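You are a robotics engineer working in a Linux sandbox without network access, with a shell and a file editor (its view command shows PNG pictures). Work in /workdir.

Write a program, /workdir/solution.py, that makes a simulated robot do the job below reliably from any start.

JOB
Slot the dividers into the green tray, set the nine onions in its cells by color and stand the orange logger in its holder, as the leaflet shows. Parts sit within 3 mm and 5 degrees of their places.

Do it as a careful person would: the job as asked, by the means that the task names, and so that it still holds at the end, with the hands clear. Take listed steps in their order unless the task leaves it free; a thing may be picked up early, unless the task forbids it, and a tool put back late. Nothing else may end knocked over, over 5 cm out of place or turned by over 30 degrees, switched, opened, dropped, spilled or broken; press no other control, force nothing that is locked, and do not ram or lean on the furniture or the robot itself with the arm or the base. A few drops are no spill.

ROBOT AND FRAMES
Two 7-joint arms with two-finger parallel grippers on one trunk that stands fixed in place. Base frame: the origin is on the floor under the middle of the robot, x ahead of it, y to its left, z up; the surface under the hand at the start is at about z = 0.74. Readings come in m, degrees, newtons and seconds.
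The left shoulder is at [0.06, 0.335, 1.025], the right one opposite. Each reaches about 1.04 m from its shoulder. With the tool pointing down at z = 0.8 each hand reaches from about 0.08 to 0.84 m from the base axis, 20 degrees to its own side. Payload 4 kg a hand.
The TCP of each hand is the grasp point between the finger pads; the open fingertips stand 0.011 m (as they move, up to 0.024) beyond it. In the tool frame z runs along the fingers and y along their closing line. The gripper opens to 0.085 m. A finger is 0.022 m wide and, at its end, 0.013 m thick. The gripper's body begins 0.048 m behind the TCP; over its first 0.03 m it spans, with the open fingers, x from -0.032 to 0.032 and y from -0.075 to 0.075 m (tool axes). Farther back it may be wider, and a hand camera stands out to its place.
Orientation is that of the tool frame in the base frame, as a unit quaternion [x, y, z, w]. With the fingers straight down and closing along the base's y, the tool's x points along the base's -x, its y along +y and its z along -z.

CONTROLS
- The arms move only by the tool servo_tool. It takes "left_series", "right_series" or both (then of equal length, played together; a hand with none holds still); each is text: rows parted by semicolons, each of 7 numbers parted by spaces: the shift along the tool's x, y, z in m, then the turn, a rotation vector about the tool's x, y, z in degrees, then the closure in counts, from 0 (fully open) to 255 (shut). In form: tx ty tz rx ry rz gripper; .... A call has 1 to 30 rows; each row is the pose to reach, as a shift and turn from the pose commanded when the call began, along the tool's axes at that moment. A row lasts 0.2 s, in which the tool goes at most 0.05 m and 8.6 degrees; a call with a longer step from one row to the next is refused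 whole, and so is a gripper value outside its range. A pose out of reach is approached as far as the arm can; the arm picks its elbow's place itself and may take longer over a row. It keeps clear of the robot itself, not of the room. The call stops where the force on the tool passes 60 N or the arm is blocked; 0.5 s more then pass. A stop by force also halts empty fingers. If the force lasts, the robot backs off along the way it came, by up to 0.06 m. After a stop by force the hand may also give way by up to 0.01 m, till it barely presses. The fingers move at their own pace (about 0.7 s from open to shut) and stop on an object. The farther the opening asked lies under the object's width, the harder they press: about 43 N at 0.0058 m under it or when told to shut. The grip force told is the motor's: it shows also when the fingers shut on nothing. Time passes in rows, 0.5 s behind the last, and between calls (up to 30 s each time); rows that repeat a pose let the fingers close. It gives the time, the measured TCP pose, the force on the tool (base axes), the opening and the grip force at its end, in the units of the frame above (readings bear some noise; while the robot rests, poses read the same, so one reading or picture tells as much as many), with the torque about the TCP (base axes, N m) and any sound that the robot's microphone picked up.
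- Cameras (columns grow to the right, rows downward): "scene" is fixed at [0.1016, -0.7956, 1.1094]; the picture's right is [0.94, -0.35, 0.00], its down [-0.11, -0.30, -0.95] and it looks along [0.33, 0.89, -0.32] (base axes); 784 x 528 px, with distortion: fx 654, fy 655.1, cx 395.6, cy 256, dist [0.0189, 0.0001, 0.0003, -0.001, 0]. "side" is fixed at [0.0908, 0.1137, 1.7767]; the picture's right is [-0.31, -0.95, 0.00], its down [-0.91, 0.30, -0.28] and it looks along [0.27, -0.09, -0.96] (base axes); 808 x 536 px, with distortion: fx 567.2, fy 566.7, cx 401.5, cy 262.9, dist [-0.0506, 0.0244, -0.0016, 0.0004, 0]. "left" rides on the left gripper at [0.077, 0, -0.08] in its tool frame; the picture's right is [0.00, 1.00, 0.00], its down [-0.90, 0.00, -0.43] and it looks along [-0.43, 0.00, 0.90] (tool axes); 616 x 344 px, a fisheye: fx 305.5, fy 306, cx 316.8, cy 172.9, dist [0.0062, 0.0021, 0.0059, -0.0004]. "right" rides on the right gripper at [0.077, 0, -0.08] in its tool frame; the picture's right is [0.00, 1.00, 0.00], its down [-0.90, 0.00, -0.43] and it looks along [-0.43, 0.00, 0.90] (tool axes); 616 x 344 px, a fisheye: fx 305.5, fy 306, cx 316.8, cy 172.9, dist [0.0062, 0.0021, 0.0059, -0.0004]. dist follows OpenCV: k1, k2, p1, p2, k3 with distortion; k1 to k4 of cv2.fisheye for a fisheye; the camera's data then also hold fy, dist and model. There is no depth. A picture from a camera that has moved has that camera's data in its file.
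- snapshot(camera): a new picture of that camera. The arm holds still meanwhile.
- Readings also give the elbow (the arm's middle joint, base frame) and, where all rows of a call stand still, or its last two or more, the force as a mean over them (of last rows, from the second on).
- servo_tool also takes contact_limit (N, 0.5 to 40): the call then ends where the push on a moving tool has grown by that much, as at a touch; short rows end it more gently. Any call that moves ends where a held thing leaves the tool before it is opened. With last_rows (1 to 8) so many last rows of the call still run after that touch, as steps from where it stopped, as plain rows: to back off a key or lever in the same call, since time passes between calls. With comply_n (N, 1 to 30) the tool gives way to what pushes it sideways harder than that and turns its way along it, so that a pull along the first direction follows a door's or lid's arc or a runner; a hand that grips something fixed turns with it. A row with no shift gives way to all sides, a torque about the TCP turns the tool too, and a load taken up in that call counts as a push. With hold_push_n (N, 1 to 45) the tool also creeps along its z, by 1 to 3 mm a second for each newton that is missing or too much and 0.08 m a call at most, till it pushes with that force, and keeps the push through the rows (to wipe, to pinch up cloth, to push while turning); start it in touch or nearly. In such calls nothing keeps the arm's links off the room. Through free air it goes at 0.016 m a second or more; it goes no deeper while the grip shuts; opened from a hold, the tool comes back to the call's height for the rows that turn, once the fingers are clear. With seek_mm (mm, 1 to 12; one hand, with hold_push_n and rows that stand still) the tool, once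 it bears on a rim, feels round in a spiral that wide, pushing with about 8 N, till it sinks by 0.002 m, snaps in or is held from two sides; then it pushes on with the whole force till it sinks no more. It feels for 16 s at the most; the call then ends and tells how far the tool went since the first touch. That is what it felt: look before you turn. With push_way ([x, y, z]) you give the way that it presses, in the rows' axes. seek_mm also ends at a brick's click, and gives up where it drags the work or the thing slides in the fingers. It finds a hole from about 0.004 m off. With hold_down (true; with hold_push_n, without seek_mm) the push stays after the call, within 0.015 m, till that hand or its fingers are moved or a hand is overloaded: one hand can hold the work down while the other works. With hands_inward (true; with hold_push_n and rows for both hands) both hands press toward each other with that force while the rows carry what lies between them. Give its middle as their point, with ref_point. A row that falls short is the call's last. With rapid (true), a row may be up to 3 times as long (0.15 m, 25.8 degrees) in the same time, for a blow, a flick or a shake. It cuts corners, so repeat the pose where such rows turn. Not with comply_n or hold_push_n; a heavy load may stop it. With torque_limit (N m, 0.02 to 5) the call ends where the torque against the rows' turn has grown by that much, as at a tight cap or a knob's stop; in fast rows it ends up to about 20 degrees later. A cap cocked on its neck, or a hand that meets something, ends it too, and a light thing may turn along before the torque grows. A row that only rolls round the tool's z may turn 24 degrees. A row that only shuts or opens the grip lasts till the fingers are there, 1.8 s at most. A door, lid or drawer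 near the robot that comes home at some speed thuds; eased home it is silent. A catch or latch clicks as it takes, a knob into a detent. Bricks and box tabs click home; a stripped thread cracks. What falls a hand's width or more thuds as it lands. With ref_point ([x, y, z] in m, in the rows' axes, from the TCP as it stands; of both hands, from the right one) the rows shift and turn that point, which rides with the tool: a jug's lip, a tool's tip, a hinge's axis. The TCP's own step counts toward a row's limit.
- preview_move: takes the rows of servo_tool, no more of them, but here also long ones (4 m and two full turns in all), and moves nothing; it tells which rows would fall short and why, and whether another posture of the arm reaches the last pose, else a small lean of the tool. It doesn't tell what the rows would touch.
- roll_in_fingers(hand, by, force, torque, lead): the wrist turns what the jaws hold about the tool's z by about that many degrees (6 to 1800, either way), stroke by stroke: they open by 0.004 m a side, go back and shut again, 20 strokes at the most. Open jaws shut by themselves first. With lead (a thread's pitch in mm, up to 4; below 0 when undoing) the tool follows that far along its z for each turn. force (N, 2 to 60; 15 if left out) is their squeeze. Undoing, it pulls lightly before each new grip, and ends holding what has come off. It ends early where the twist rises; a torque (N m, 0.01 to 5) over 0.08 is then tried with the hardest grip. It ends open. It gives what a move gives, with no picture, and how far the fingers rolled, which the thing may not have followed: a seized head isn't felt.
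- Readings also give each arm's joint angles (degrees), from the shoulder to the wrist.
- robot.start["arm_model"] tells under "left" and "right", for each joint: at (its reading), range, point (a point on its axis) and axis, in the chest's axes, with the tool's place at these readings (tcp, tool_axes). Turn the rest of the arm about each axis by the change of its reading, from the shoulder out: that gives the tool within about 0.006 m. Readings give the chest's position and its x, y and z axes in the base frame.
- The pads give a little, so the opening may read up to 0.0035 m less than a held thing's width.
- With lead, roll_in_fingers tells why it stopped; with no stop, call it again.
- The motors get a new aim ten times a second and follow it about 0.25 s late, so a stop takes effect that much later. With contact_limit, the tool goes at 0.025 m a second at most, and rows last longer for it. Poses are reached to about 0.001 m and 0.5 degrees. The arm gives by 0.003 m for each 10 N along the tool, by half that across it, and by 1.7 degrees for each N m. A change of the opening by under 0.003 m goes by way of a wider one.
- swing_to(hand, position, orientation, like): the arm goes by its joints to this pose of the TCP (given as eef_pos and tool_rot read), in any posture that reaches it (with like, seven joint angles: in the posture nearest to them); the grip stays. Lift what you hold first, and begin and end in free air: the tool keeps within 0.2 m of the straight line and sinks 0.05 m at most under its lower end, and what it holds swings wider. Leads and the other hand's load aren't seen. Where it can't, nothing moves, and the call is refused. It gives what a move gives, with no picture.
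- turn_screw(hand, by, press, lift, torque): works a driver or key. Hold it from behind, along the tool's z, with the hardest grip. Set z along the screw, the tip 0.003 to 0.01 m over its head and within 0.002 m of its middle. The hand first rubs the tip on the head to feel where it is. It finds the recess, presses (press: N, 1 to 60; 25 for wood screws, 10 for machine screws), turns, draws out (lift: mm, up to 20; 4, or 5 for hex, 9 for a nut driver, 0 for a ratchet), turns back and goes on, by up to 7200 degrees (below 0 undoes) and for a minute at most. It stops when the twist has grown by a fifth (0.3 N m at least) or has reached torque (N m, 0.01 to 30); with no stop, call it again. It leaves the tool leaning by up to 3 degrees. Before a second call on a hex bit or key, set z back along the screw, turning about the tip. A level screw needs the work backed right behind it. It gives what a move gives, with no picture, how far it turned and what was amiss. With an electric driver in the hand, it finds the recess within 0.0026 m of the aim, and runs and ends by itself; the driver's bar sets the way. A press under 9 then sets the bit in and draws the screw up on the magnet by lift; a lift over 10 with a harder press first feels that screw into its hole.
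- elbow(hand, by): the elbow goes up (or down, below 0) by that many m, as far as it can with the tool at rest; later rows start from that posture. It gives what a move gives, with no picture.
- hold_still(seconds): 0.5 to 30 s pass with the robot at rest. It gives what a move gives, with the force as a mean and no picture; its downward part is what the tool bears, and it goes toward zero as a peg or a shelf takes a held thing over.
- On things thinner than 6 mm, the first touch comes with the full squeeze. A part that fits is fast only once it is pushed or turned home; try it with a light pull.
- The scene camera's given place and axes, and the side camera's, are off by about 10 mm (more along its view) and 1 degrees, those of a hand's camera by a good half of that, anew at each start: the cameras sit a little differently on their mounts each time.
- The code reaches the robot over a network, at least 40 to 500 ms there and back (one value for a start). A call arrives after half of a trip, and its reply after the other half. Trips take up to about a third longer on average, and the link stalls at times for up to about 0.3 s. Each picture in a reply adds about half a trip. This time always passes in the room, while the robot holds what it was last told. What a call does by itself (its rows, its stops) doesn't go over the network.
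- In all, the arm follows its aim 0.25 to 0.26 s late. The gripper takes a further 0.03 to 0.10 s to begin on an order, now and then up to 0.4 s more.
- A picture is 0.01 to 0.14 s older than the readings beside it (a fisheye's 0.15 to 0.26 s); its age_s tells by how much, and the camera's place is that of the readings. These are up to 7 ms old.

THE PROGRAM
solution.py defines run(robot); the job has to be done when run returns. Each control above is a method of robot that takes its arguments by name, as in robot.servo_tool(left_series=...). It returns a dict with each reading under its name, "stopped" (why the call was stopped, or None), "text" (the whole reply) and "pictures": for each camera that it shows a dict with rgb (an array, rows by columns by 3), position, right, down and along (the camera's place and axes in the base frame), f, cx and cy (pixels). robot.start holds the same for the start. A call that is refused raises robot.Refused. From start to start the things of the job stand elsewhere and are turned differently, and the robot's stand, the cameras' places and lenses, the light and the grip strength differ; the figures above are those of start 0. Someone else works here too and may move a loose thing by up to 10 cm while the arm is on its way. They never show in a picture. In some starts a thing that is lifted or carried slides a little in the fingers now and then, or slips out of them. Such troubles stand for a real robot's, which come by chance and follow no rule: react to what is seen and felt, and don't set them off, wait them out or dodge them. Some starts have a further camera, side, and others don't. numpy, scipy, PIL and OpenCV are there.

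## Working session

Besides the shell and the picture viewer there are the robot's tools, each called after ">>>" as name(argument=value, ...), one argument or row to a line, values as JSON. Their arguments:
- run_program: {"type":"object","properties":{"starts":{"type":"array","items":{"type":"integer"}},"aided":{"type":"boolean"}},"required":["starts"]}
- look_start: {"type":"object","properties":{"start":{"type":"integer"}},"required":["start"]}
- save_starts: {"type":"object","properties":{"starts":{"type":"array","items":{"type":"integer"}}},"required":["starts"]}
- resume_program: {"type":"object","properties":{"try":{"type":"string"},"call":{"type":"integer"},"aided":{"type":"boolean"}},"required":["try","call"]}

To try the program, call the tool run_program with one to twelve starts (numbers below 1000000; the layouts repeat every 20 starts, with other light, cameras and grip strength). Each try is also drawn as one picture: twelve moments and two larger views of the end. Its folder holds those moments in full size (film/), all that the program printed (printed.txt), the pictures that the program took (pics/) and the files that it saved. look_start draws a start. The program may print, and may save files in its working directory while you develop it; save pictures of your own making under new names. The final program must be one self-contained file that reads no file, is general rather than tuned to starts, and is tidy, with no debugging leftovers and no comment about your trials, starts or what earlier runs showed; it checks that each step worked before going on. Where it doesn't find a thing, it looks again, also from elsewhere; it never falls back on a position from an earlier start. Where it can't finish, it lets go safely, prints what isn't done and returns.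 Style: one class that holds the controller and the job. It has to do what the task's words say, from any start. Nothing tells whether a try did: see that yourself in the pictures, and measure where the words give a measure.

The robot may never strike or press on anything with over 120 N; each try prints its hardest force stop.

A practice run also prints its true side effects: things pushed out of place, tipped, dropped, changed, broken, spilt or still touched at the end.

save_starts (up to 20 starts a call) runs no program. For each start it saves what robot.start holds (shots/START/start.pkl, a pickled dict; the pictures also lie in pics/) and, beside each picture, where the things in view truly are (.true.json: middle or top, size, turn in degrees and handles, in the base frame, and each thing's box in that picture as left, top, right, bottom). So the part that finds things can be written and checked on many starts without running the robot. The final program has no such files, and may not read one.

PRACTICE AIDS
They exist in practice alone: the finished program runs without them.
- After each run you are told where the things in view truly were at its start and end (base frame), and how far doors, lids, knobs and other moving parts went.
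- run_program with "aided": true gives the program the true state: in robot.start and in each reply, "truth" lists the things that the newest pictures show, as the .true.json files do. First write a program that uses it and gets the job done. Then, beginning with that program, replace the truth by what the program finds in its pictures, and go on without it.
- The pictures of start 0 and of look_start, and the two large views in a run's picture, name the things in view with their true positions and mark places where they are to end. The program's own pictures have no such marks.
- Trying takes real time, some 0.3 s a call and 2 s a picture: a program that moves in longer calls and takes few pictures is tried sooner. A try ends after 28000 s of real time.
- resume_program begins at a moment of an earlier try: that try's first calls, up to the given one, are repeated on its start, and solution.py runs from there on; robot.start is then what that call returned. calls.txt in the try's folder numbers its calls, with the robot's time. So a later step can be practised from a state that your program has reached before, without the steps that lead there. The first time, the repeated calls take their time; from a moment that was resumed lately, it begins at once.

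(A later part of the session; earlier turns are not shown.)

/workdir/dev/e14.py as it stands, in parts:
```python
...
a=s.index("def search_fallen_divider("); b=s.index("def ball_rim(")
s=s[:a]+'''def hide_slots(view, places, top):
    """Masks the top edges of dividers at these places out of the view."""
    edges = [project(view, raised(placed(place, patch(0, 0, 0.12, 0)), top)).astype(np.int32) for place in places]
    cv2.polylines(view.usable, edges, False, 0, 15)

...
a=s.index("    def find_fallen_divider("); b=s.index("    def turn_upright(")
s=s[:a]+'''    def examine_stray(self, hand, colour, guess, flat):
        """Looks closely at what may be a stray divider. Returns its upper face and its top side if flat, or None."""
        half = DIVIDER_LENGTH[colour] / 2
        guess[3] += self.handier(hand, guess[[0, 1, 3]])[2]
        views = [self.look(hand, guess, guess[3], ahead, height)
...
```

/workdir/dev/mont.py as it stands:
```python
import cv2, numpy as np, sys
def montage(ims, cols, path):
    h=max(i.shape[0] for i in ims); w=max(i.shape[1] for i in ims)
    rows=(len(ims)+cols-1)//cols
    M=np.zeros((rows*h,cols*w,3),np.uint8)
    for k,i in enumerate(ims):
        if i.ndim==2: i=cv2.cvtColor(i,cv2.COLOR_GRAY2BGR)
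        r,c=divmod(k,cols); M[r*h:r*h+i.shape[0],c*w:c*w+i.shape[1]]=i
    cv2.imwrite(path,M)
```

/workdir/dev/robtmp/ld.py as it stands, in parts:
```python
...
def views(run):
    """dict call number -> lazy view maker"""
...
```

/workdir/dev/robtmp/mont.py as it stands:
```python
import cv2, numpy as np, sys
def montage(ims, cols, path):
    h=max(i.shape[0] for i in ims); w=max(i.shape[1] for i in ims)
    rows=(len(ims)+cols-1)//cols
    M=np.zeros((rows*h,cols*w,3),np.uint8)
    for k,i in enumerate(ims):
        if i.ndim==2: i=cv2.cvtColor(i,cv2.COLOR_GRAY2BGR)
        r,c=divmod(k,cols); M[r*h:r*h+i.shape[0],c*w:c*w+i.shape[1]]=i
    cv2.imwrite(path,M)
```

```bash
cd /workdir/dev; grep -E "plan_pickup|push_along|examine_stray [^N]|^ *! grasp|> grasp\(|### " ../runs/050_start720/trace.txt | grep -v "> plan_pickup" | cut -c1-190 | head -30; echo; grep -n -m2 -B7 "! grasp" ../runs/050_start720/trace.txt | cut -c1-190; echo ---717; grep -E "< plan_pickup|push_along|^ *! |### |> turn_up|> untwist|swing" ../runs/050_start717/trace.txt | cut -c1-150 | head -40
```

```text
### drop
    > grasp(left, [  0.3734   0.3563   0.784  164.3125   0.    ], white divider, [0.3734 0.3563 0.75  ], 0.004, 0.016)
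      < examine_stray {face=[  0.3618   0.3598   0.7642 160.0641   0.0114] top=-1}
    < plan_pickup {cost=61.3814 push=0.0 pose=[  0.4628   0.3232   0.778  160.0641   0.0114]}
    > grasp(left, [  0.4628   0.3232   0.778  160.0641   0.0114], white divider, [0.3618 0.3598 0.7622], 0.032, 0.01)
    ! grasp RuntimeError('the fingers met something above the white divider')
      < examine_stray {face=[  0.3617   0.3599   0.764  160.0423   0.2297] top=-1}
    < plan_pickup {cost=64.5225 push=0.0 pose=[  0.4628   0.3232   0.7774 160.0423   0.2297]}
    > grasp(left, [  0.4628   0.3232   0.7774 160.0423   0.2297], white divider, [0.3617 0.3599 0.762 ], 0.032, 0.01)
    ! grasp RuntimeError('the fingers met something above the white divider')
      < examine_stray {face=[  0.3617   0.36     0.7643 160.057    0.0221] top=-1}
    < plan_pickup {cost=67.6003 push=0.0 pose=[  0.4627   0.3233   0.7781 160.057    0.0221]}
    > grasp(left, [  0.4627   0.3233   0.7781 160.057    0.0221], white divider, [0.3617 0.36   0.7623], 0.032, 0.01)
    ! grasp RuntimeError('the fingers met something above the white divider')
      < examine_stray {face=[  0.3618   0.3599   0.7658 160.0373  -0.6566] top=-1}
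    < plan_pickup {cost=70.274 push=0.0 pose=[  0.4627   0.3232   0.7809 160.0373  -0.6566]}
    > grasp(left, [  0.4627   0.3232   0.7809 160.0373  -0.6566], white divider, [0.3618 0.3599 0.7638], 0.032, 0.01)
    ! grasp RuntimeError('the fingers met something above the white divider')
      < examine_stray {face=[  0.3617   0.3599   0.7647 160.0428  -0.018 ] top=-1}
    < plan_pickup {cost=73.4745 push=0.0 pose=[  0.4628   0.3232   0.7786 160.0428  -0.018 ]}
    > grasp(left, [  0.4628   0.3232   0.7786 160.0428  -0.018 ], white divider, [0.3617 0.3599 0.7627], 0.032, 0.01)
    ! grasp RuntimeError('the fingers met something above the white divider')
      < examine_stray {face=[  0.3615   0.3601   0.7635 160.0221   0.4972] top=-1}
    < plan_pickup {cost=76.8979 push=0.0 pose=[  0.4627   0.3233   0.7763 160.0221   0.4972]}
    > grasp(left, [  0.4627   0.3233   0.7763 160.0221   0.4972], white divider, [0.3615 0.3601 0.7615], 0.032, 0.01)
    ! grasp RuntimeError('the fingers met something above the white divider')
      < examine_stray {face=[  0.3617   0.3599   0.7649 160.0341  -0.0745] top=-1}
    < plan_pickup {cost=61.4362 push=0.0 pose=[  0.4628   0.3232   0.7788 160.0341  -0.0745]}
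    > grasp(left, [  0.4628   0.3232   0.7788 160.0341  -0.0745], white divider, [0.3617 0.3599 0.7629], 0.032, 0.01)
    ! grasp RuntimeError('the fingers met something above the white divider')

157-    > plan_pickup(left, white, [  0.3618   0.3598   0.7642 160.0641   0.0114], 0.004)
158-    < plan_pickup {cost=61.3814 push=0.0 pose=[  0.4628   0.3232   0.778  160.0641   0.0114]}
159-    > grasp(left, [  0.4628   0.3232   0.778  160.0641   0.0114], white divider, [0.3618 0.3598 0.7622], 0.032, 0.01)
160-      #69 l t166 [0.3955, 0.3611, 0.9703] F [-0.02, 0.34, -0.32] M [0.02, -0.03, 0.03] gap 0.0421 J [-30  11 -29 111   6  60  18] 
161-      #70 l t168 [0.4618, 0.3227, 0.8792] F [-0.2, 0.3, -0.1] M [0.0, -0.02, 0.02] gap 0.0421 J [-18  28 -26 108  16  48   4] 
162-      #71 l t170 [0.4624, 0.323, 0.818] F [-0.3, -0.6, -0.3] M [-0.02, 0.0, -0.01] gap 0.0421 J [-14  34 -22 112  20  37   0] 
163-      #72 l t172 [0.4632, 0.3226, 0.8039] F [1.1, 0.0, 0.5] M [-0.03, 0.02, 0.01] gap 0.0421 J [-14  35 -21 113  21  35  -1] STOP row 6 (left hand): the force on the tool changed by as m
164:    ! grasp RuntimeError('the fingers met something above the white divider')
--
183-    > plan_pickup(left, white, [  0.3617   0.3599   0.764  160.0423   0.2297], 0.006)
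184-    < plan_pickup {cost=64.5225 push=0.0 pose=[  0.4628   0.3232   0.7774 160.0423   0.2297]}
185-    > grasp(left, [  0.4628   0.3232   0.7774 160.0423   0.2297], white divider, [0.3617 0.3599 0.762 ], 0.032, 0.01)
186-      #83 l t199 [0.3954, 0.3612, 0.9695] F [0.06, 0.16, 0.1] M [-0.01, 0.0, 0.01] gap 0.0417 J [-28  11 -26 111   5  60  19] 
187-      #84 l t200 [0.4621, 0.3231, 0.8796] F [-0.7, 0.5, 0.1] M [0.04, -0.02, 0.01] gap 0.0417 J [-17  27 -25 108  15  48   4] 
188-      #85 l t202 [0.4619, 0.3233, 0.8177] F [0.1, 0.2, -0.5] M [0.05, -0.02, -0.01] gap 0.0417 J [-14  34 -21 112  19  38   1] 
189-      #86 l t204 [0.4637, 0.3239, 0.8037] F [1.0, 0.6, 1.9] M [-0.05, 0.01, -0.01] gap 0.0417 J [-13  36 -20 113  20  36   0] STOP row 6 (left hand): the force on the tool changed by as 
190:    ! grasp RuntimeError('the fingers met something above the white divider')
---717
  > untwist(left)
  > untwist(right)
    > untwist(left)
    > untwist(right)
      > untwist(left)
      > untwist(right)
### drop
### drop
  ! find_divider RuntimeError('no white divider was found in the rack')
! take_divider RuntimeError('no white divider was found in the rack')
    < plan_pickup {cost=18.4693 push=-0.015 pose=[  0.6066   0.3012   0.7796 185.1089  -0.5104]}
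    > push_along(left, white, [  0.4847   0.2903   0.7648 185.1089  -0.5104], -0.015)
    < plan_pickup {cost=28.4926 push=-0.045 pose=[  0.6011   0.3006   0.7783 184.9454  -0.1374]}
    > push_along(left, white, [  0.5028   0.2921   0.7643 184.9454  -0.1374], -0.045)
    < plan_pickup {cost=31.0683 push=-0.05 pose=[  0.6019   0.3055   0.776  187.0065   0.7251]}
    > push_along(left, white, [  0.5521   0.2993   0.7622 187.0065   0.7251], -0.05)
    < plan_pickup {cost=32.4185 push=-0.035 pose=[  0.6033   0.3124   0.7767 190.0365   0.1009]}
    > push_along(left, white, [  0.5688   0.3063   0.7629 190.0365   0.1009], -0.035)
    < plan_pickup {cost=5.2355 push=-0.025 pose=[  0.6273   0.3319   0.778  196.5079   0.0332]}
    > push_along(left, white, [  0.6033   0.3248   0.7641 196.5079   0.0332], -0.025)
    < plan_pickup {cost=4.7912 push=-0.005 pose=[  0.6277   0.3404   0.7777 200.8834   0.0138]}
    > push_along(left, white, [  0.623    0.3387   0.7639 200.8834   0.0138], -0.005)
  ! retrieve_divider RuntimeError('the stray white divider could not be picked up')
! fill_slot RuntimeError('the stray white divider could not be picked up')
    < plan_pickup {cost=2.8118 push=0.0 pose=[  0.6305   0.3439   0.7769 202.474    0.5463]}
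    ! grasp RuntimeError('the fingers met something above the white divider')
    < plan_pickup {cost=2.7975 push=0.0 pose=[  0.6305   0.3441   0.7772 202.4441   0.247 ]}
    ! grasp RuntimeError('the fingers met something above the white divider')
    < plan_pickup {cost=2.8517 push=0.0 pose=[  0.6307   0.344    0.7765 202.4873   0.5073]}
    ! grasp RuntimeError('the fingers met something above the white divider')
    < plan_pickup {cost=2.7453 push=0.0 pose=[  0.6307   0.3442   0.7785 202.522   -0.2704]}
    ! grasp RuntimeError('the fingers met something above the white divider')
    < plan_pickup {cost=2.7879 push=0.0 pose=[  0.6305   0.344    0.7773 202.4804   0.1764]}
    ! grasp RuntimeError('the fingers met something above the white divider')
    < plan_pickup {cost=2.6892 push=0.0 pose=[  0.6304   0.3442   0.7794 202.5059  -0.5137]}
    > turn_upright(left, white, -1)
        > untwist(left)
      > untwist(right)
### drop
    < plan_pickup {cost=2.8635 push=0.0 pose=[  0.6141   0.4827   0.7619 207.5468   0.237 ]}
```

```bash
cd /workdir/dev; OMP_NUM_THREADS=1 python3 - <<'E'
from ld import *
out,get=views('050_start720'); ks=[k for k in out if out[k][3].startswith('= search_stray')]
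print(ks[:12]); ims=[cv2.imread(out[k][1]) for k in (ks[0],ks[1],ks[3],ks[-1])]
cv2.imwrite('../view/a.png',np.vstack([np.hstack(ims[:2]),np.hstack(ims[2:])]))
E
```

```text
[64, 68, 78, 82, 92, 96, 106, 110, 120, 124, 134, 138]
```

View /workdir/view/a.png

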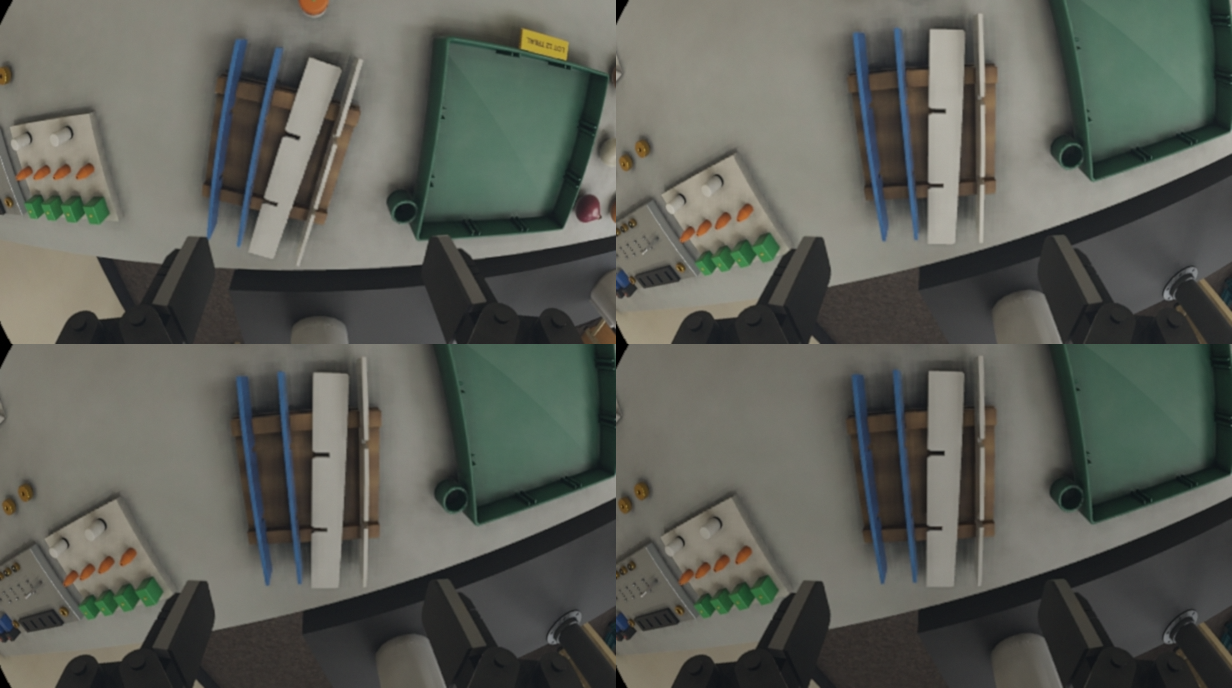

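```bash
cd /workdir/dev; ls; wc -l src/*.py; grep -n "def " src/e_job.py
```

```text
base.py
chk.py
col.py
e1.py
e10.py
e11.py
e12.py
e13.py
e14.py
e15.py
e16.py
e17.py
e18.py
e19.py
e2.py
e20.py
e21.py
e22.py
e23.py
e24.py
e3.py
e4.py
e5.py
e6.py
e7.py
e8.py
e9.py
ed.py
end21.txt
end22.txt
ev.py
ev2.py
ex.pkl
ex2.pkl
fin.py
fit1.py
fit2.py
fit3.py
geo.py
job.py
job_v3.py
job_v4.py
job_v4c.py
job_v5.py
job_v6.py
job_v7.py
ld.py
lf.py
m1.py
m2.py
m3.py
m4.py
md.pkl
md2.pkl
md3.pkl
mk.sh
mont.py
nt.py
o1.txt
o2.txt
off.py
onions.pkl
rob.py
robtmp
src
src_v1
src_v2
src_v3
src_v4
src_v4b
src_v4c
src_v5
src_v6
src_v7
t1.py
t10.py
t11.py
t12.py
t13.py
t14.py
t15.py
t16.py
t17.py
t18.py
t19.py
t2.py
t20.py
t21.py
t22.py
t23.py
t24.py
t25.py
t26.py
t27.py
t28.py
t29.py
t3.py
t30.py
t31.py
t32.py
t33.py
t34.py
t35.py
t36.py
t37.py
t38.py
t39.py
t4.py
t40.py
t41.py
t42.py
t43.py
t44.py
t45.py
t46.py
t47.py
t48.py
t49.py
t5.py
t50.py
t51.py
t52.py
t53.py
t54.py
t55.py
t56.py
t57.py
t58.py
t59.py
t6.py
t60.py
t61.py
t62.py
t63.py
t64.py
t65.py
t66.py
t67.py
t68.py
t69.py
t7.py
t70.py
t71.py
t72.py
t73.py
t74.py
t75.py
t8.py
t9.py
tl.py
tr.py
ul.py
unused.py
x1.py
x10.py
x11.py
x12.py
x13.py
x2.py
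x3.py
x4.py
x5.py
x6.py
x7.py
x8.py
x9.py
x_eef_R.pkl
x_eef_chroma.pkl
x_given_R.pkl
x_given_chroma.pkl
x_mix_R.pkl
x_mix_chroma.pkl
  167 src/a_head.py
  519 src/b_vision.py
   63 src/c_geom.py
  301 src/d_robot.py
  594 src/e_job.py
   67 src/harness.py
    2 src/trace.py
 1713 total
3:    def room(self, points, skip=None):
15:    def cell_of(self, thing):
21:    def slack(self, thing):
25:    def stances(self, thing, choices=None):
52:    def grasp(self, hand, pose, name, point, width, slack):
69:    def lift(self, hand):
73:    def holding_at(self, hand, point, yaw, tilt=0.0):
78:    def lower(self, hand, pose):
86:    def release(self, hand, slack):
97:    def put_back(self, hand):
106:    def let_go(self):
117:    def find_divider(self, hand, colour):
137:    def nearest_slot(self, place):
146:    def grasp_divider(self, hand, colour, place, floor):
148:        def grips(spot, level):
159:    def take_divider(self, hand, colour):
171:    def examine_stray(self, hand, colour, guess, flat):
185:    def find_stray(self, hand, colour):
203:    def pusher(self, hand, colour, face, way):
212:    def plan_pickup(self, hand, colour, face, margin):
230:    def push_along(self, hand, colour, face, length):
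240:    def turn_upright(self, hand, colour, top):
263:    def retrieve_divider(self, hand, colour):
294:    def slot_in(self, hand, slot, half):
296:        def pose(shift, height, tilt):
311:    def insert_divider(self, hand, colour, local):
321:    def press_divider(self, hand, slot, offset):
334:    def inspect_slot(self, hand, colour, local):
343:    def fill_slot(self, colour, local):
364:    def press_crossings(self):
375:    def seat(self, name, local):
379:    def occupant(self, seat):
382:    def loose(self, name, views=()):
390:    def find_loose(self, name):
393:    def direct_moves(self, picks, places):
398:    def choose(self, name, local):
408:    def righting(self, hand, pitch, spot):
421:    def stopovers(self, thing, picks, places):
434:    def plan(self, thing, seat, hands=HANDS):
445:    def take(self, guess, seat):
462:    def set_down(self, move, target, yaw):
472:    def bring(self, name, local):
494:    def inspect_seat(self, name, local, tolerance):
511:    def fill_seat(self, name, local, onion_tolerance):
521:    def spots_on_table(self):
530:    def find_things(self, views):
554:    def persist(self, step, *arguments):
565:    def fill_seats(self):
580:    def run(self):
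593:def run(robot):
```

```bash
cd /workdir/dev; sed -n 1,375p src/e_job.py
```

```text
    # Gripping

    def room(self, points, skip=None):
        """How far these points are from the tray, the rack, the leaflet's foot and every known thing but skip."""
        spots = points[..., :2]
        leaflet = nested(self.leaflet, [0, LEAFLET_DEPTH / 2, 0])
        shapes = [(distance(spots, thing.spot) - thing.reach, thing.top) for thing in self.things if thing is not skip]
        shapes += [(box_gap(self.tray, TRAY_HALF, spots), RIM),
                   (box_gap(nested(self.tray, LABEL), LABEL_HALF, spots), RIM),
                   (distance(spots, placed(self.tray, CUP)) - CUP_RADIUS, RIM),
                   (box_gap(self.rack, RACK_HALF, spots), RACK_TOP),
                   (box_gap(leaflet, [LEAFLET_HALF_WIDTH, LEAFLET_DEPTH / 2], spots), RIM)]
        return np.min([np.maximum(gap, points[..., 2] - top) for gap, top in shapes], 0)

    def cell_of(self, thing):
        """The middle of the cell that the thing is in, or None."""
        if box_gap(self.tray, TRAY_HALF, thing.spot) > 0:
            return None
        return placed(self.tray, CELL_PITCH * np.clip(np.round(relative(self.tray, thing.spot) / CELL_PITCH), -1, 1))

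    def slack(self, thing):
        """How much wider than the thing the fingers open; a cell leaves them little room."""
        return 0.018 if self.cell_of(thing) is None else 0.005

    def stances(self, thing, choices=None):
        """For each (hand, pitch) that reaches it, the best pose in which to grip the thing or to let go of it."""
        cell, margin = self.cell_of(thing), 0.008
        outline = np.concatenate([finger_outline(2 * thing.radius + self.slack(thing)), HAND_CORNERS])
        if cell is not None:
            choices = [(self.tray[2] + DIAGONALS, 0)]
        elif thing.lying is not None and not choices:
            choices = [([thing.lying, thing.lying + 180], pitch) for pitch in PITCHES]
            choices.append(([thing.lying + 180], RIGHTING_PITCH))
            margin -= HALF_OPEN_GAIN
        stances = {}
        for yaws, pitch in choices or [(YAWS, pitch) for pitch in PITCHES]:
            axes = tool_axes(yaws, pitch)
            poses = np.c_[thing.grip - thing.beyond * axes[..., 2], yaws, np.full(len(yaws), pitch)]
            if cell is None:
                room = self.room(poses[:, None, :3] + outline @ axes.transpose(0, 2, 1), thing).min(1)
                crowding = 400 * np.maximum(0.012 - room, 0) + 1500 * np.maximum(-room, 0)
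            else:
                poses[:, :2] = cell
                crowding = 2000 * abs(axes[:, :2, 1] @ (thing.spot - cell))
            for hand in HANDS:
                cost = self.strain(hand, poses, margin) + crowding + (hand != self.active)
                if np.isfinite(cost.min()):
                    stances[hand, pitch] = SimpleNamespace(cost=cost.min(), hand=hand, pose=poses[cost.argmin()],
                                                           thing=thing)
        return stances

    def grasp(self, hand, pose, name, point, width, slack):
        """Grips a thing of this width, noting where its point lies in the hand."""
        self.set_gap(hand, width + slack)
        self.travel(hand, at_height(pose, max(CARRY, pose[2] + 0.04)))
        self.glide(hand, at_height(pose, pose[2] + 0.04))
        self.feel(hand, pose, 5, 0.004)
        if self.pose[hand][2] > pose[2] + 0.003:
            raise RuntimeError('the fingers met something above the %s' % name)
        position, axes = self.measured(hand)
        self.set_gap(hand, 0)
        if not max(width - 0.006, width / 2) < self.gap(hand) < width + 0.003:
            raise RuntimeError('the fingers missed the %s' % name)
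        offset = (point - position) @ axes * [1, 0, 1]
        self.held[hand] = SimpleNamespace(name=name, width=width, slack=slack, least_gap=self.gap(hand) / 2,
                                          origin=pose, offset=offset, pitch=pose_of(position, axes)[4],
                                          balls=held_balls(name, offset))

    def lift(self, hand):
        self.glide(hand, at_height(self.pose[hand], self.pose[hand][2] + 0.03), 0.01)
        self.rise(hand)

    def holding_at(self, hand, point, yaw, tilt=0.0):
        """The tool pose that brings the held thing's point there."""
        held = self.held[hand]
        return np.r_[point - tool_axes(yaw, held.pitch + tilt) @ held.offset, yaw, held.pitch + tilt]

    def lower(self, hand, pose):
        """Lowers the held thing. Returns True if it has touched down with the hand at the pose."""
        self.travel(hand, at_height(pose, CARRY))
        high, near, low = (self.near_turn(hand, at_height(pose, pose[2] + lift)) for lift in (0.06, 0.03, -0.012))
        self.glide(hand, high)
        self.follow(hand, np.concatenate([steps(high, near, 0.004), steps(near, low, 0.002)]), contact_limit=3.5)
        return bool(self.state['stopped']) and self.pose[hand][2] < pose[2] + 0.008

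    def release(self, hand, slack):
        """Opens by the slack, backs off whatever a finger then leans on and lifts the hand straight up."""
        width, self.held[hand] = self.held[hand].width, None
        self.set_gap(hand, width + slack)
        for _ in range(3):
            push = np.array(self.robot.hold_still(seconds=0.6)[hand + '_mean force'][:2])
            if np.linalg.norm(push) < LEANING_FORCE:
                break
            self.glide(hand, self.pose[hand] + np.r_[0.001 * unit(push), 0, 0, 0])
        self.glide(hand, at_height(self.pose[hand], self.pose[hand][2] + 0.035), 0.01)

    def put_back(self, hand):
        """Returns the held thing and sways it between the loosened fingers, so that it settles where it was."""
        held = self.held[hand]
        self.lower(hand, held.origin)
        self.set_gap(hand, held.width + 0.004)
        for aside in (0, 0.004, -0.004, 0):
            self.feel(hand, held.origin + np.r_[turned([0, aside], held.origin[3]), 0, 0, 0], 3)
        self.release(hand, held.slack)

    def let_go(self):
        """Puts back whatever the hands hold and lifts them clear."""
        for hand in HANDS:
            if self.held[hand]:
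                self.put_back(hand)
            elif self.grip[hand] == counts(0):
                self.set_gap(hand, self.gap(hand) + 0.008)
            self.rise(hand)

    # Dividers

    def find_divider(self, hand, colour):
        """The place of a divider of this colour in the rack, with its yaw as the hand should take it."""
        self.set_gap(hand, 0.085)
        rack = self.rack
        for height in (LOOK, LOOK + 0.03, OVERLOOK):
            before = rack + self.handier(hand, rack)
            view = self.look(hand, before, before[2], 0.1, height)
            rack = self.search(search_rack, 'rack', [view], before)
            if distance(before, rack) > 0.03:
                continue
            for slot in stocked_slots(view, rack + self.handier(hand, rack), colour, 0.3):
                view = self.look(hand, slot, slot[2], DIVIDER_LENGTH[colour] / 2 + 0.005)
                place = measure_divider(view, slot, colour)
                if place is not None:
                    if distance(self.rack, rack) > 0.015:
                        self.rack_slot = None
                    self.rack = rack
                    return place
        raise RuntimeError('no %s divider was found in the rack' % colour)

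    def nearest_slot(self, place):
        """The place itself if it is in a slot of the rack, going by the slot last used; else the nearest that is."""
        if self.rack_slot is None:
            return place
        along, across = relative(self.rack_slot, place[:2])
        slot = nested(self.rack_slot, [along, across - wrap(across, RACK_PITCH), 0])
        slot[2] = place[2] + wrap(slot[2] - place[2], 180)
        return place if distance(placed(place, RACK_COMBS), placed(slot, RACK_COMBS)).max() < 0.003 else slot

    def grasp_divider(self, hand, colour, place, floor):
        """Grips an upright divider by its middle. If it has to be put back, it goes to the rack's slot last used."""
        def grips(spot, level):
            return np.array([np.r_[np.r_[spot[:2], level + 0.010] - fingertip(0) * tool_axes(spot[2], pitch)[:, 2],
                                   spot[2], pitch] for pitch in (0, 8, 15)])

        poses, origins = grips(place, floor), grips(self.rack_slot, RACK_FLOOR)
        cost = self.strain(hand, poses) + self.strain(hand, origins)
        if np.isinf(cost.min()):
            raise RuntimeError('the %s divider is out of reach' % colour)
        self.grasp(hand, poses[cost.argmin()], colour + ' divider', np.r_[place[:2], floor], DIVIDER_THICKNESS, 0.016)
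        self.held[hand].origin = origins[cost.argmin()]

    def take_divider(self, hand, colour):
        """Picks a divider from the rack. One that rests askew on a comb is first put back straight."""
        self.astray = True
        for _ in range(2):
            self.let_go()
            place = self.find_divider(hand, colour)
            self.rack_slot = self.nearest_slot(place)
            self.grasp_divider(hand, colour, place, RACK_FLOOR)
            self.lift(hand)
            if self.rack_slot is place:
                return

    def examine_stray(self, hand, colour, guess, flat):
        """Looks closely at what may be a stray divider. Returns its upper face and its top side if flat, or None."""
        half, width = DIVIDER_LENGTH[colour] / 2, DIVIDER_HEIGHT if flat else DIVIDER_THICKNESS
        place = guess[[0, 1, 3]] + self.handier(hand, guess[[0, 1, 3]])
        views = [self.look(hand, placed(place, [0, aside]), place[2], half + ahead, height)
                 for aside, ahead, height in ((0.012, 0.01, LOOK + 0.02), (-0.012, -0.01, OVERLOOK))]
        guess = search_stray_divider(views, colour, flat, place[:2], place[2] + np.arange(-8, 9),
                                     np.linspace(TABLE, RIM, 8))
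        face = None if guess is None else fit_stray_divider(views, guess, colour, width)
        if face is None or share(views[0], colour, on_face(face, half, 0, np.linspace([-0.9, 0], [0.9, 0]))) < 0.7:
            return None
        top = top_side(views[0], face, colour) if flat else 0
        return SimpleNamespace(face=face, top=top) if top or not flat else None

    def find_stray(self, hand, colour):
        """The divider last taken, if it is not in its slot of the rack but somewhere from there to the tray."""
        slot, half = self.rack_slot, DIVIDER_LENGTH[colour] / 2
        self.set_gap(hand, 0.085)
        if measure_divider(self.look(hand, slot, slot[2], half + 0.005), slot, colour) is not None:
            return None
        for part, turn in ((0.1, 0), (0.5, 0), (0.9, 0), (-0.3, 0), (0.3, 60), (0.7, -60)):
            spot = slot[:2] + part * (self.tray - slot)[:2]
            view = self.look(hand, spot, self.facing(hand, spot) + turn, 0.12, OVERLOOK)
            for flat in (True, False):
                guess = search_stray_divider([view], colour, flat, spot, np.arange(0, 180, 1.5), (TABLE, RACK_TOP, RIM))
                stray = guess is not None and self.examine_stray(hand, colour, guess, flat)
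                if stray:
                    return stray
                hide_slots(view, stocked_slots(view, self.rack, colour, 0.7), RACK_FLOOR + DIVIDER_HEIGHT)
                hide_slots(view, [nested(self.tray, local) for _, local in SLOTS], RIM)
        return None

    def pusher(self, hand, colour, face, way):
        """The pose, and its cost, in which the shut fingers stand behind a flat divider to push it this way."""
        tips = on_face(face, DIVIDER_LENGTH[colour] / 2 + 0.018, 0, np.array([way, 0]))
        tips[2] = max(tips[2] - 0.007, TABLE - 0.002)
        poses = np.array([np.r_[tips - fingertip(0) * tool_axes(face[3], pitch)[:, 2], face[3], pitch]
                          for pitch in (0, 8, 15)])
        cost = self.strain(hand, poses) + 1500 * max(0.012 - self.room(tips + 0.02 * UP), 0)
        return SimpleNamespace(cost=cost.min(), pose=poses[cost.argmin()])

    def plan_pickup(self, hand, colour, face, margin):
        """How far to push a flat divider along itself, and the pose that then leaves the fingers this margin."""
        axes, half, gap = tool_axes(*face[3:]), DIVIDER_LENGTH[colour] / 2, DIVIDER_HEIGHT + FLAT_SLACK
        stock, options = [half + 0.002, RACK_SLOTS[-1] + 0.004], []
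        for push, along in itertools.product(0.005 * np.arange(-24, 25), np.linspace(-1, 1, 5) * (half - 0.01)):
            tips = face[:3] + raised(push * heading(face[3]), 0) + axes @ [along, 0, 0.008]
            tips[2] = max(tips[2], TABLE + 0.011 * abs(axes[2, 0]))
            pose = np.r_[tips - fingertip(gap) * axes[:, 2], face[3:]]
            fingers = pose[:3] + finger_outline(gap) @ axes.T
            room = min(self.room(fingers).min(), box_gap(self.rack, stock, fingers[:, :2]).min())
            cost = self.strain(hand, pose[None])[0] + 1500 * max(margin - room, 0) + 20 * abs(along)
            if push:
                swept = placed(face[[0, 1, 3]], patch(np.sign(push) * half + push / 2, 0, abs(push) / 2, 0.016))
                cost += 2 + 40 * abs(push) + 300 * max(-self.room(raised(swept, face[2])).min(), 0)
                cost += self.pusher(hand, colour, face, np.sign(push)).cost
            options.append(SimpleNamespace(cost=cost, push=push, pose=pose))
        return cheapest(options)

    def push_along(self, hand, colour, face, length):
        """Pushes a flat divider along itself by its end."""
        pose = self.pusher(hand, colour, face, np.sign(length)).pose
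        self.set_gap(hand, 0)
        self.travel(hand, at_height(pose, CARRY))
        self.glide(hand, at_height(pose, pose[2] + 0.045))
        self.feel(hand, pose, 2)
        self.feel(hand, self.pose[hand] + np.r_[(length + 0.01 * np.sign(length)) * heading(face[3]), 0.0005, 0, 0], 5)
        self.rise(hand)

    def turn_upright(self, hand, colour, top):
        """The other hand takes the flat divider by its free end and rolls it upright, and this hand grips it anew."""
        other, yaw = HANDS[hand == 'left'], -90 * SIDE[hand]
        middle, across = TURNING_POINT * [1, SIDE[hand], 1], raised(heading(yaw), 0)
        self.set_gap(other, 0.06)
        self.travel(other, np.r_[middle + DIVIDER_LENGTH[colour] / 2 * across, yaw, -90])
        self.active = hand
        if self.held[hand].offset[0] > 0.01:
            yaw, top = -yaw, -top
        try:
            self.travel(hand, self.holding_at(hand, middle - 0.07 * across, yaw))
            arrived = self.feel(hand, self.holding_at(hand, middle, yaw), 5, 0.004)
            self.set_gap(other, 0)
            if not arrived or self.gap(other) < DIVIDER_HEIGHT / 2:
                raise RuntimeError('the %s hand did not get hold of the divider' % other)
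            self.release(hand, 0.02)
            self.roll(other, -90 * top)
            self.grasp_divider(hand, colour, np.r_[middle[:2], yaw], middle[2] - DIVIDER_HEIGHT / 2)
        finally:
            self.set_gap(other, 0.06)
            self.roll(other, 0, 0.09)
            self.active = other

    def retrieve_divider(self, hand, colour):
        """Picks up the divider last taken if it has gone astray, to hold it upright or return it to the rack."""
        for attempt in range(TRIES):
            stray = self.find_stray(hand, colour)
            if stray is None:
                return
            face, down = stray.face, tool_axes(*stray.face[3:])[:, 2]
            if stray.top:
                pickup = self.plan_pickup(hand, colour, face, 0.004 + 0.002 * attempt)
                if pickup.push:
                    self.push_along(hand, colour, face, pickup.push)
                    continue
            try:
                if stray.top:
                    middle = face[:3] + DIVIDER_THICKNESS / 2 * down
                    self.grasp(hand, pickup.pose, colour + ' divider', middle, DIVIDER_HEIGHT, FLAT_SLACK)
                else:
                    foot = face[:3] + DIVIDER_HEIGHT * down
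                    self.grasp_divider(hand, colour, np.r_[foot[:2], face[3]], foot[2])
            except RuntimeError:
                self.let_go()
                continue
            self.held[hand].pitch -= face[4]
            self.lift(hand)
            if stray.top:
                self.turn_upright(hand, colour, stray.top)
            else:
                self.put_back(hand)
            return
        raise RuntimeError('the stray %s divider could not be picked up' % colour)

    def slot_in(self, hand, slot, half):
        """Sets the divider's near end against the wall, swings the far end in and pushes it home."""
        def pose(shift, height, tilt):
            middle = np.r_[placed(slot, [shift - half + half * np.cos(np.radians(tilt)), 0]),
                           height + half * np.sin(np.radians(tilt))]
            return self.near_turn(hand, self.holding_at(hand, middle, slot[2], tilt))

        corners = [pose(0.0025, RIM + 0.005, 3), pose(0.0025, RIM - 0.006, 3), pose(-0.0025, RIM - 0.006, 3),
                   pose(-0.0025, RIM - 0.006, 0), pose(-0.0015, RIM - 0.014, 0)]
        rows = np.concatenate([steps(a, b, 0.0015, 0.4) for a, b in zip(corners, corners[1:])])
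        self.glide(hand, pose(0.0025, RIM + 0.025, 3))
        if not (self.feel(hand, corners[0], 6, 0.004) and self.follow(hand, rows, contact_limit=6)):
            return False
        home = pose(-0.0015, FLOOR, 0)
        self.feel(hand, at_height(home, home[2] - 0.003), 6)
        return self.pose[hand][2] < home[2] + 0.008

    def insert_divider(self, hand, colour, local):
        half = DIVIDER_LENGTH[colour] / 2
        for nudge in NUDGES:
            local = local + self.handier(hand, nested(self.tray, local))
            self.find_tray(hand, local[2], local[:2], half)
            if self.slot_in(hand, nested(nested(self.tray, local), np.r_[nudge, 0]), half):
                self.release(hand, 0.012)
                return
        raise RuntimeError('the %s divider would not go into its slot' % colour)

    def press_divider(self, hand, slot, offset):
        """Presses a divider on both sides of its middle. Returns how far it feels from home; infinite if absent."""
        self.set_gap(hand, 0)
        misses = []
        for end in (-offset, offset):
            home = np.r_[placed(slot, [end, 0]), RIM + fingertip(0), slot[2], 0]
            self.travel(hand, at_height(home, CARRY))
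            untouched = self.feel(hand, at_height(home, home[2] - 0.008), 10, 0.003)
            misses.append(np.inf if untouched else abs(self.pose[hand][2] - home[2]))
            self.rise(hand)
        self.set_gap(hand, 0.085)
        return max(misses)

    def inspect_slot(self, hand, colour, local):
        """How far the divider is from being home in its slot; infinite if it isn't there."""
        across = np.add(local, [0, 0, 90])
        across += self.handier(hand, nested(self.tray, across))
        self.set_gap(hand, 0.085)
        self.find_tray(hand, across[2])
        place = nested(self.tray, across)
        return divider_miss(self.look(hand, place, place[2], 0.12), nested(self.tray, local), colour)

    def fill_slot(self, colour, local):
        """Slots a divider in. If it doesn't look home it is pressed, and if it doesn't feel so, taken out again."""
        hand = hand_for(self.rack + self.tray)
        miss = self.inspect_slot(hand, colour, local)
        if np.isinf(miss):
            if self.astray and self.rack_slot is not None:
                self.retrieve_divider(hand, colour)
            if not self.held[hand]:
                self.take_divider(hand, colour)
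            self.insert_divider(hand, colour, local)
            miss = self.inspect_slot(hand, colour, local)
        if miss > DIVIDER_TOLERANCE:
            slot = nested(self.tray, local + self.handier(hand, nested(self.tray, local)))
            miss = self.press_divider(hand, slot, 0.075)
            if FELT_TOLERANCE < miss < np.inf and self.rack_slot is not None:
                self.grasp_divider(hand, colour, slot, FLOOR)
                self.put_back(hand)
            if miss > FELT_TOLERANCE:
                raise RuntimeError('a %s divider is not home in its slot' % colour)
        self.astray = False

    def press_crossings(self):
        """Presses the dividers home where they cross, since a finger that leaves a cell can draw one up."""
        hand = hand_for(self.rack + self.tray)
        for local in (local for colour, local in SLOTS if colour == 'blue'):
            local = local + self.handier(hand, nested(self.tray, local))
            self.find_tray(hand, local[2], local[:2], 0.05)
            if self.press_divider(hand, nested(self.tray, local), NOTCH_OFFSET['blue']) > FELT_TOLERANCE:
                raise RuntimeError('a divider stands out of the tray')

    # Onions and logger

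    def seat(self, name, local):
```

```bash
cd /workdir/dev; sed -n 375,600p src/e_job.py; cat mk.sh; cat chk.py
```

```text
    def seat(self, name, local):
        """The thing as it is to end."""
        return thing_at(name, placed(self.tray, local), FLOOR)

    def occupant(self, seat):
        return next((thing for thing in self.things if distance(thing.spot, seat.spot) < 0.025), None)

    def loose(self, name, views=()):
        """The things of this name that are in none of its seats, as known after these views, or None."""
        for view in views:
            self.note(view)
        seated = [self.occupant(self.seat(*seat)) for seat in SEATS if seat[0] == name]
        return [thing for thing in self.things
                if thing.name == name and not any(thing is other for other in seated)] or None

    def find_loose(self, name):
        return self.search(lambda views: self.loose(name, views), name, [], self.pose[self.active])

    def direct_moves(self, picks, places):
        """The ways to go from one of these stances to one of those without changing the grip."""
        return [SimpleNamespace(cost=picks[key].cost + places[key].cost, pick=picks[key], place=places[key])
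                for key in picks if key in places]

    def choose(self, name, local):
        """The thing for this seat, such that it and the later seats of its kind are filled most easily."""
        things = self.find_loose(name)
        seats = [self.seat(*seat) for seat in SEATS[SEATS.index((name, local)):] if seat[0] == name]
        picks, places = ([self.stances(thing) for thing in group] for group in (things, seats))
        costs = [[min([move.cost for move in self.direct_moves(pick, place)] + [STOPOVER_COST if pick else 100])
                  for place in places] for pick in picks]
        orders = itertools.permutations(range(len(things)), min(len(things), len(seats)))
        return things[min(orders, key=lambda order: sum(costs[i][k] for k, i in enumerate(order)))[0]]

    def righting(self, hand, pitch, spot):
        """The stance in which to leave a fallen logger at the spot: stood up, or else laid so that it can be."""
        sideways = self.facing(hand, spot) + np.array([-80, 80])
        if pitch == RIGHTING_PITCH:
            target, pitch, yaws = thing_at('logger', spot, TABLE), pitch - 90, sideways[[heading(sideways)[0].argmax()]]
            extra = 300 * max(0.55 - distance(spot, self.shoulder[hand]), 0)
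        else:
            target, yaws, extra = thing_at('logger', spot, TABLE, lying=sideways[0]), sideways, 120
        stance = self.stances(target, [(yaws, pitch)]).get((hand, pitch))
        if stance:
            stance.cost += extra
        return stance

    def stopovers(self, thing, picks, places):
        """The moves to free spots on the table from which the thing can go on to one of the places."""
        for spot, room in zip(self.spare, self.room(raised(self.spare, TABLE)) - thing.reach):
            if room < 0.016:
                continue
            stops = self.stances(thing_at(thing.name, spot, TABLE, thing.radius))
            onward = min((move.cost for move in self.direct_moves(stops, places)), default=100)
            extra = STOPOVER_COST + 50 * max(0.046 - room, 0)
            for key, pick in picks.items():
                stop = stops.get(key) if thing.lying is None else self.righting(*key, spot)
                if stop:
                    yield SimpleNamespace(cost=pick.cost + stop.cost + onward + extra, pick=pick, place=stop)

    def plan(self, thing, seat, hands=HANDS):
        """The next move for the thing: to the seat if one grip will do, else to a free spot on the table."""
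        picks = {key: pick for key, pick in self.stances(thing).items() if pick.hand in hands}
        places = self.stances(seat)
        moves = self.direct_moves(picks, places) if thing.level == TABLE and thing.lying is None else []
        if all(move.cost > STOPOVER_COST for move in moves):
            moves += self.stopovers(thing, picks, places)
        if not moves:
            raise RuntimeError('the %s is out of reach' % thing.name)
        return cheapest(moves)

    def take(self, guess, seat):
        """Looks closely at a thing and picks it up. Returns the move begun, or None if the thing isn't there."""
        self.forget(guess.spot)
        pick = self.plan(guess, seat).pick
        self.set_gap(pick.hand, 0.085)
        for ahead, height in ((0.05, CARRY), (0.0, LOOK), (0.06, OVERLOOK)):
            self.note(self.look(pick.hand, guess.spot, pick.pose[3], ahead, height))
            thing = self.occupant(guess)
            if thing:
                break
        if thing is None or thing.name != guess.name:
            return None
        move = self.plan(thing, seat, [pick.hand])
        self.grasp(pick.hand, move.pick.pose, thing.name, thing.grip, 2 * thing.radius, self.slack(thing))
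        self.lift(pick.hand)
        return move

    def set_down(self, move, target, yaw):
        """Lowers the held thing to where the target is and lets go. Returns False if something was in the way."""
        hand, tilt = move.pick.hand, move.place.pose[4] - move.pick.pose[4]
        if not self.lower(hand, self.holding_at(hand, target.grip, yaw, tilt)):
            return False
        self.forget(move.pick.thing.spot)
        self.things.append(target)
        self.release(hand, self.slack(target))
        return True

    def bring(self, name, local):
        """Clears the seat and sets a thing of this name in it."""
        for _ in range(10):
            seat = self.seat(name, local)
            move = self.take(self.occupant(seat) or self.choose(name, local), seat)
            if move is None:
                continue
            hand, target, yaw = move.pick.hand, move.place.thing, move.place.pose[3]
            if target is not seat:
                spare, self.spare = self.spare, self.spare[distance(self.spare, target.spot) > 0.06]
                if not self.set_down(move, target, yaw):
                    raise RuntimeError('the %s could not be set down on the table' % target.name)
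                self.spare = spare
                continue
            turn = yaw - self.tray[2]
            for nudge in NUDGES:
                self.find_tray(hand, turn)
                if self.set_down(move, self.seat(name, local + nudge), self.tray[2] + turn):
                    return
            raise RuntimeError('the %s would not go into its place' % name)
        raise RuntimeError('no %s could be brought to its place' % name)

    def inspect_seat(self, name, local, tolerance):
        """Whether a thing of this name sits in the seat, within the tolerance."""
        stances = self.stances(self.seat(name, local))
        if not stances:
            raise RuntimeError('the place of the %s is out of reach' % name)
        stance = cheapest(stances.values())
        expected = self.occupant(self.seat(name, local))
        for ahead in (0.03, 0.07, -0.01) if expected else (0.03,):
            view = self.find_tray(stance.hand, stance.pose[3] - self.tray[2], local, ahead)
            seat = self.seat(name, local)
            self.forget(seat.spot)
            self.note(view)
            thing = self.occupant(seat)
            if thing:
                return thing.name == name and distance(thing.spot, seat.spot) < tolerance
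        return False

    def fill_seat(self, name, local, onion_tolerance):
        tolerance = LOGGER_TOLERANCE if name == 'logger' else onion_tolerance
        if not self.inspect_seat(name, local, tolerance):
            self.stirred = True
            self.bring(name, local)
            if not self.inspect_seat(name, local, tolerance):
                raise RuntimeError('the %s is off its place' % name)

    # The job

    def spots_on_table(self):
        """Spots that lie amid the things on the table, and so are on it too."""
        corners = grid([-1, 1], [-1, 1]).reshape(-1, 2)
        known = np.concatenate([[thing.spot for thing in self.things], placed(self.tray, corners * TRAY_HALF),
                                placed(self.rack, corners * RACK_HALF),
                                placed(self.leaflet, corners * [LEAFLET_HALF_WIDTH, 0])])
        spots = grid(*(np.arange(low, high, 0.03) for low, high in zip(known.min(0), known.max(0)))).reshape(-1, 2)
        return spots[(raised(spots, 1) @ ConvexHull(known).equations.T).max(1) < -0.01]

    def find_things(self, views):
        """Surveys the table, sets up both cameras and notes where everything is."""
        for hand in HANDS:
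            self.untwist(hand)
        for x in (0.47, 0.53, 0.40):
            views = views + self.survey('right', x) + self.survey('left', x)
            self.leaflet = search_leaflet(views)
            if self.leaflet is not None:
                break
        else:
            raise RuntimeError('the leaflet was not found')
        self.tray = self.search(search_tray, 'tray', views, TABLE_MIDDLE)
        closer = self.calibrate('right') + self.calibrate('left')
        for view in views + closer:
            aim(view, self.mount[view.hand])
        self.leaflet = fit_leaflet(views, self.leaflet)
        for view in views:
            hide_leaflet(view, self.leaflet)
        self.rack = self.search(search_rack, 'rack', views, self.tray)
        for view in views + closer:
            self.note(view)
        self.find_loose('logger')
        self.spare = self.spots_on_table()

    def persist(self, step, *arguments):
        """Tries a step afresh till it goes through. Returns None then, or else its last fault."""
        for _ in range(TRIES):
            try:
                self.let_go()
                return step(*arguments)
            except (RuntimeError, ValueError, self.robot.Refused) as error:
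                fault = error
                print('A step failed: %s.' % fault)
        return fault

    def fill_seats(self):
        """Goes over the seats till a round finds nothing to do, and prints what is left undone."""
        unpressed = None
        for tolerance in ONION_TOLERANCES:
            self.stirred = False
            faults = [self.persist(self.fill_seat, *seat, tolerance) for seat in SEATS]
            if not self.stirred:
                break
            unpressed = self.persist(self.press_crossings)
        for (name, (x, y)), fault in zip(SEATS, faults):
            if fault:
                print('Not done: the %s at %.0f, %.0f mm in the tray; %s.' % (name, 1000 * x, 1000 * y, fault))
        if unpressed:
            print('Not done: the dividers are not all home; %s.' % unpressed)

    def run(self):
        fault = self.persist(self.find_things, [self.view(hand, self.state['pictures'][hand]) for hand in HANDS])
        for slot in SLOTS:
            fault = fault or self.persist(self.fill_slot, *slot)
        if fault:
            print('Not done: the dividers are not all in, and the onions and the logger are not set; %s.' % fault)
        else:
            self.fill_seats()
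        fault = self.persist(self.park)
        if fault:
            print('Not done: the hands are not clear; %s.' % fault)


def run(robot):
    Job(robot).run()
cd /workdir/dev; cat src/[a-e]_*.py > job.py
if [ "$1" = final ]; then cp job.py ../solution.py; else cat job.py src/trace.py $1 src/harness.py > ../solution.py; fi
python3 -m py_compile ../solution.py
"""end errors from typed true end positions (mm): tray x y yaw | dividers w b w b | logger | onions w b r b r w r w b"""
from job import *
import sys
names=['white','blue','white','blue','logger']+[c+' onion' for c in 'white brown red brown red white red white brown'.split()]
for line in open(sys.argv[1]):
    v=np.array(line.split(),float); n=int(v[0]); t=v[1:4]*[1e-3,1e-3,1]; P=v[4:].reshape(-1,2)/1e3; assert len(P)==14,n
    tray=np.r_[t[:2]+turned([-0.016,0.0115],t[2]),t[2]]
    G=[(c,np.array(s[:2])) for c,s in SLOTS]+[(c,np.array(s)) for c,s in SEATS]
    idx=[min((k for k,g in enumerate(G) if g[0]==nm),key=lambda k:distance(placed(tray,G[k][1]),p)) for nm,p in zip(names,P)]
    assert len(set(idx))==14,n
    L=np.array([G[k][1] for k in idx])
    # the tray's frame from its given middle and turn, the four dividers and the logger
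    fit=least_squares(lambda q:np.r_[(placed(q,L[:5])-P[:5]).ravel(),placed(q,[0.016,-0.0115])-t[:2],(q[2]-t[2])*0.001],tray,x_scale=[1e-3,1e-3,1]).x
    e=1e3*distance(placed(fit,L),P); print(n,'div',e[:4].round(1),'logger',e[4].round(1),'onions',e[5:].round(1),'max',e.max().round(1))
```

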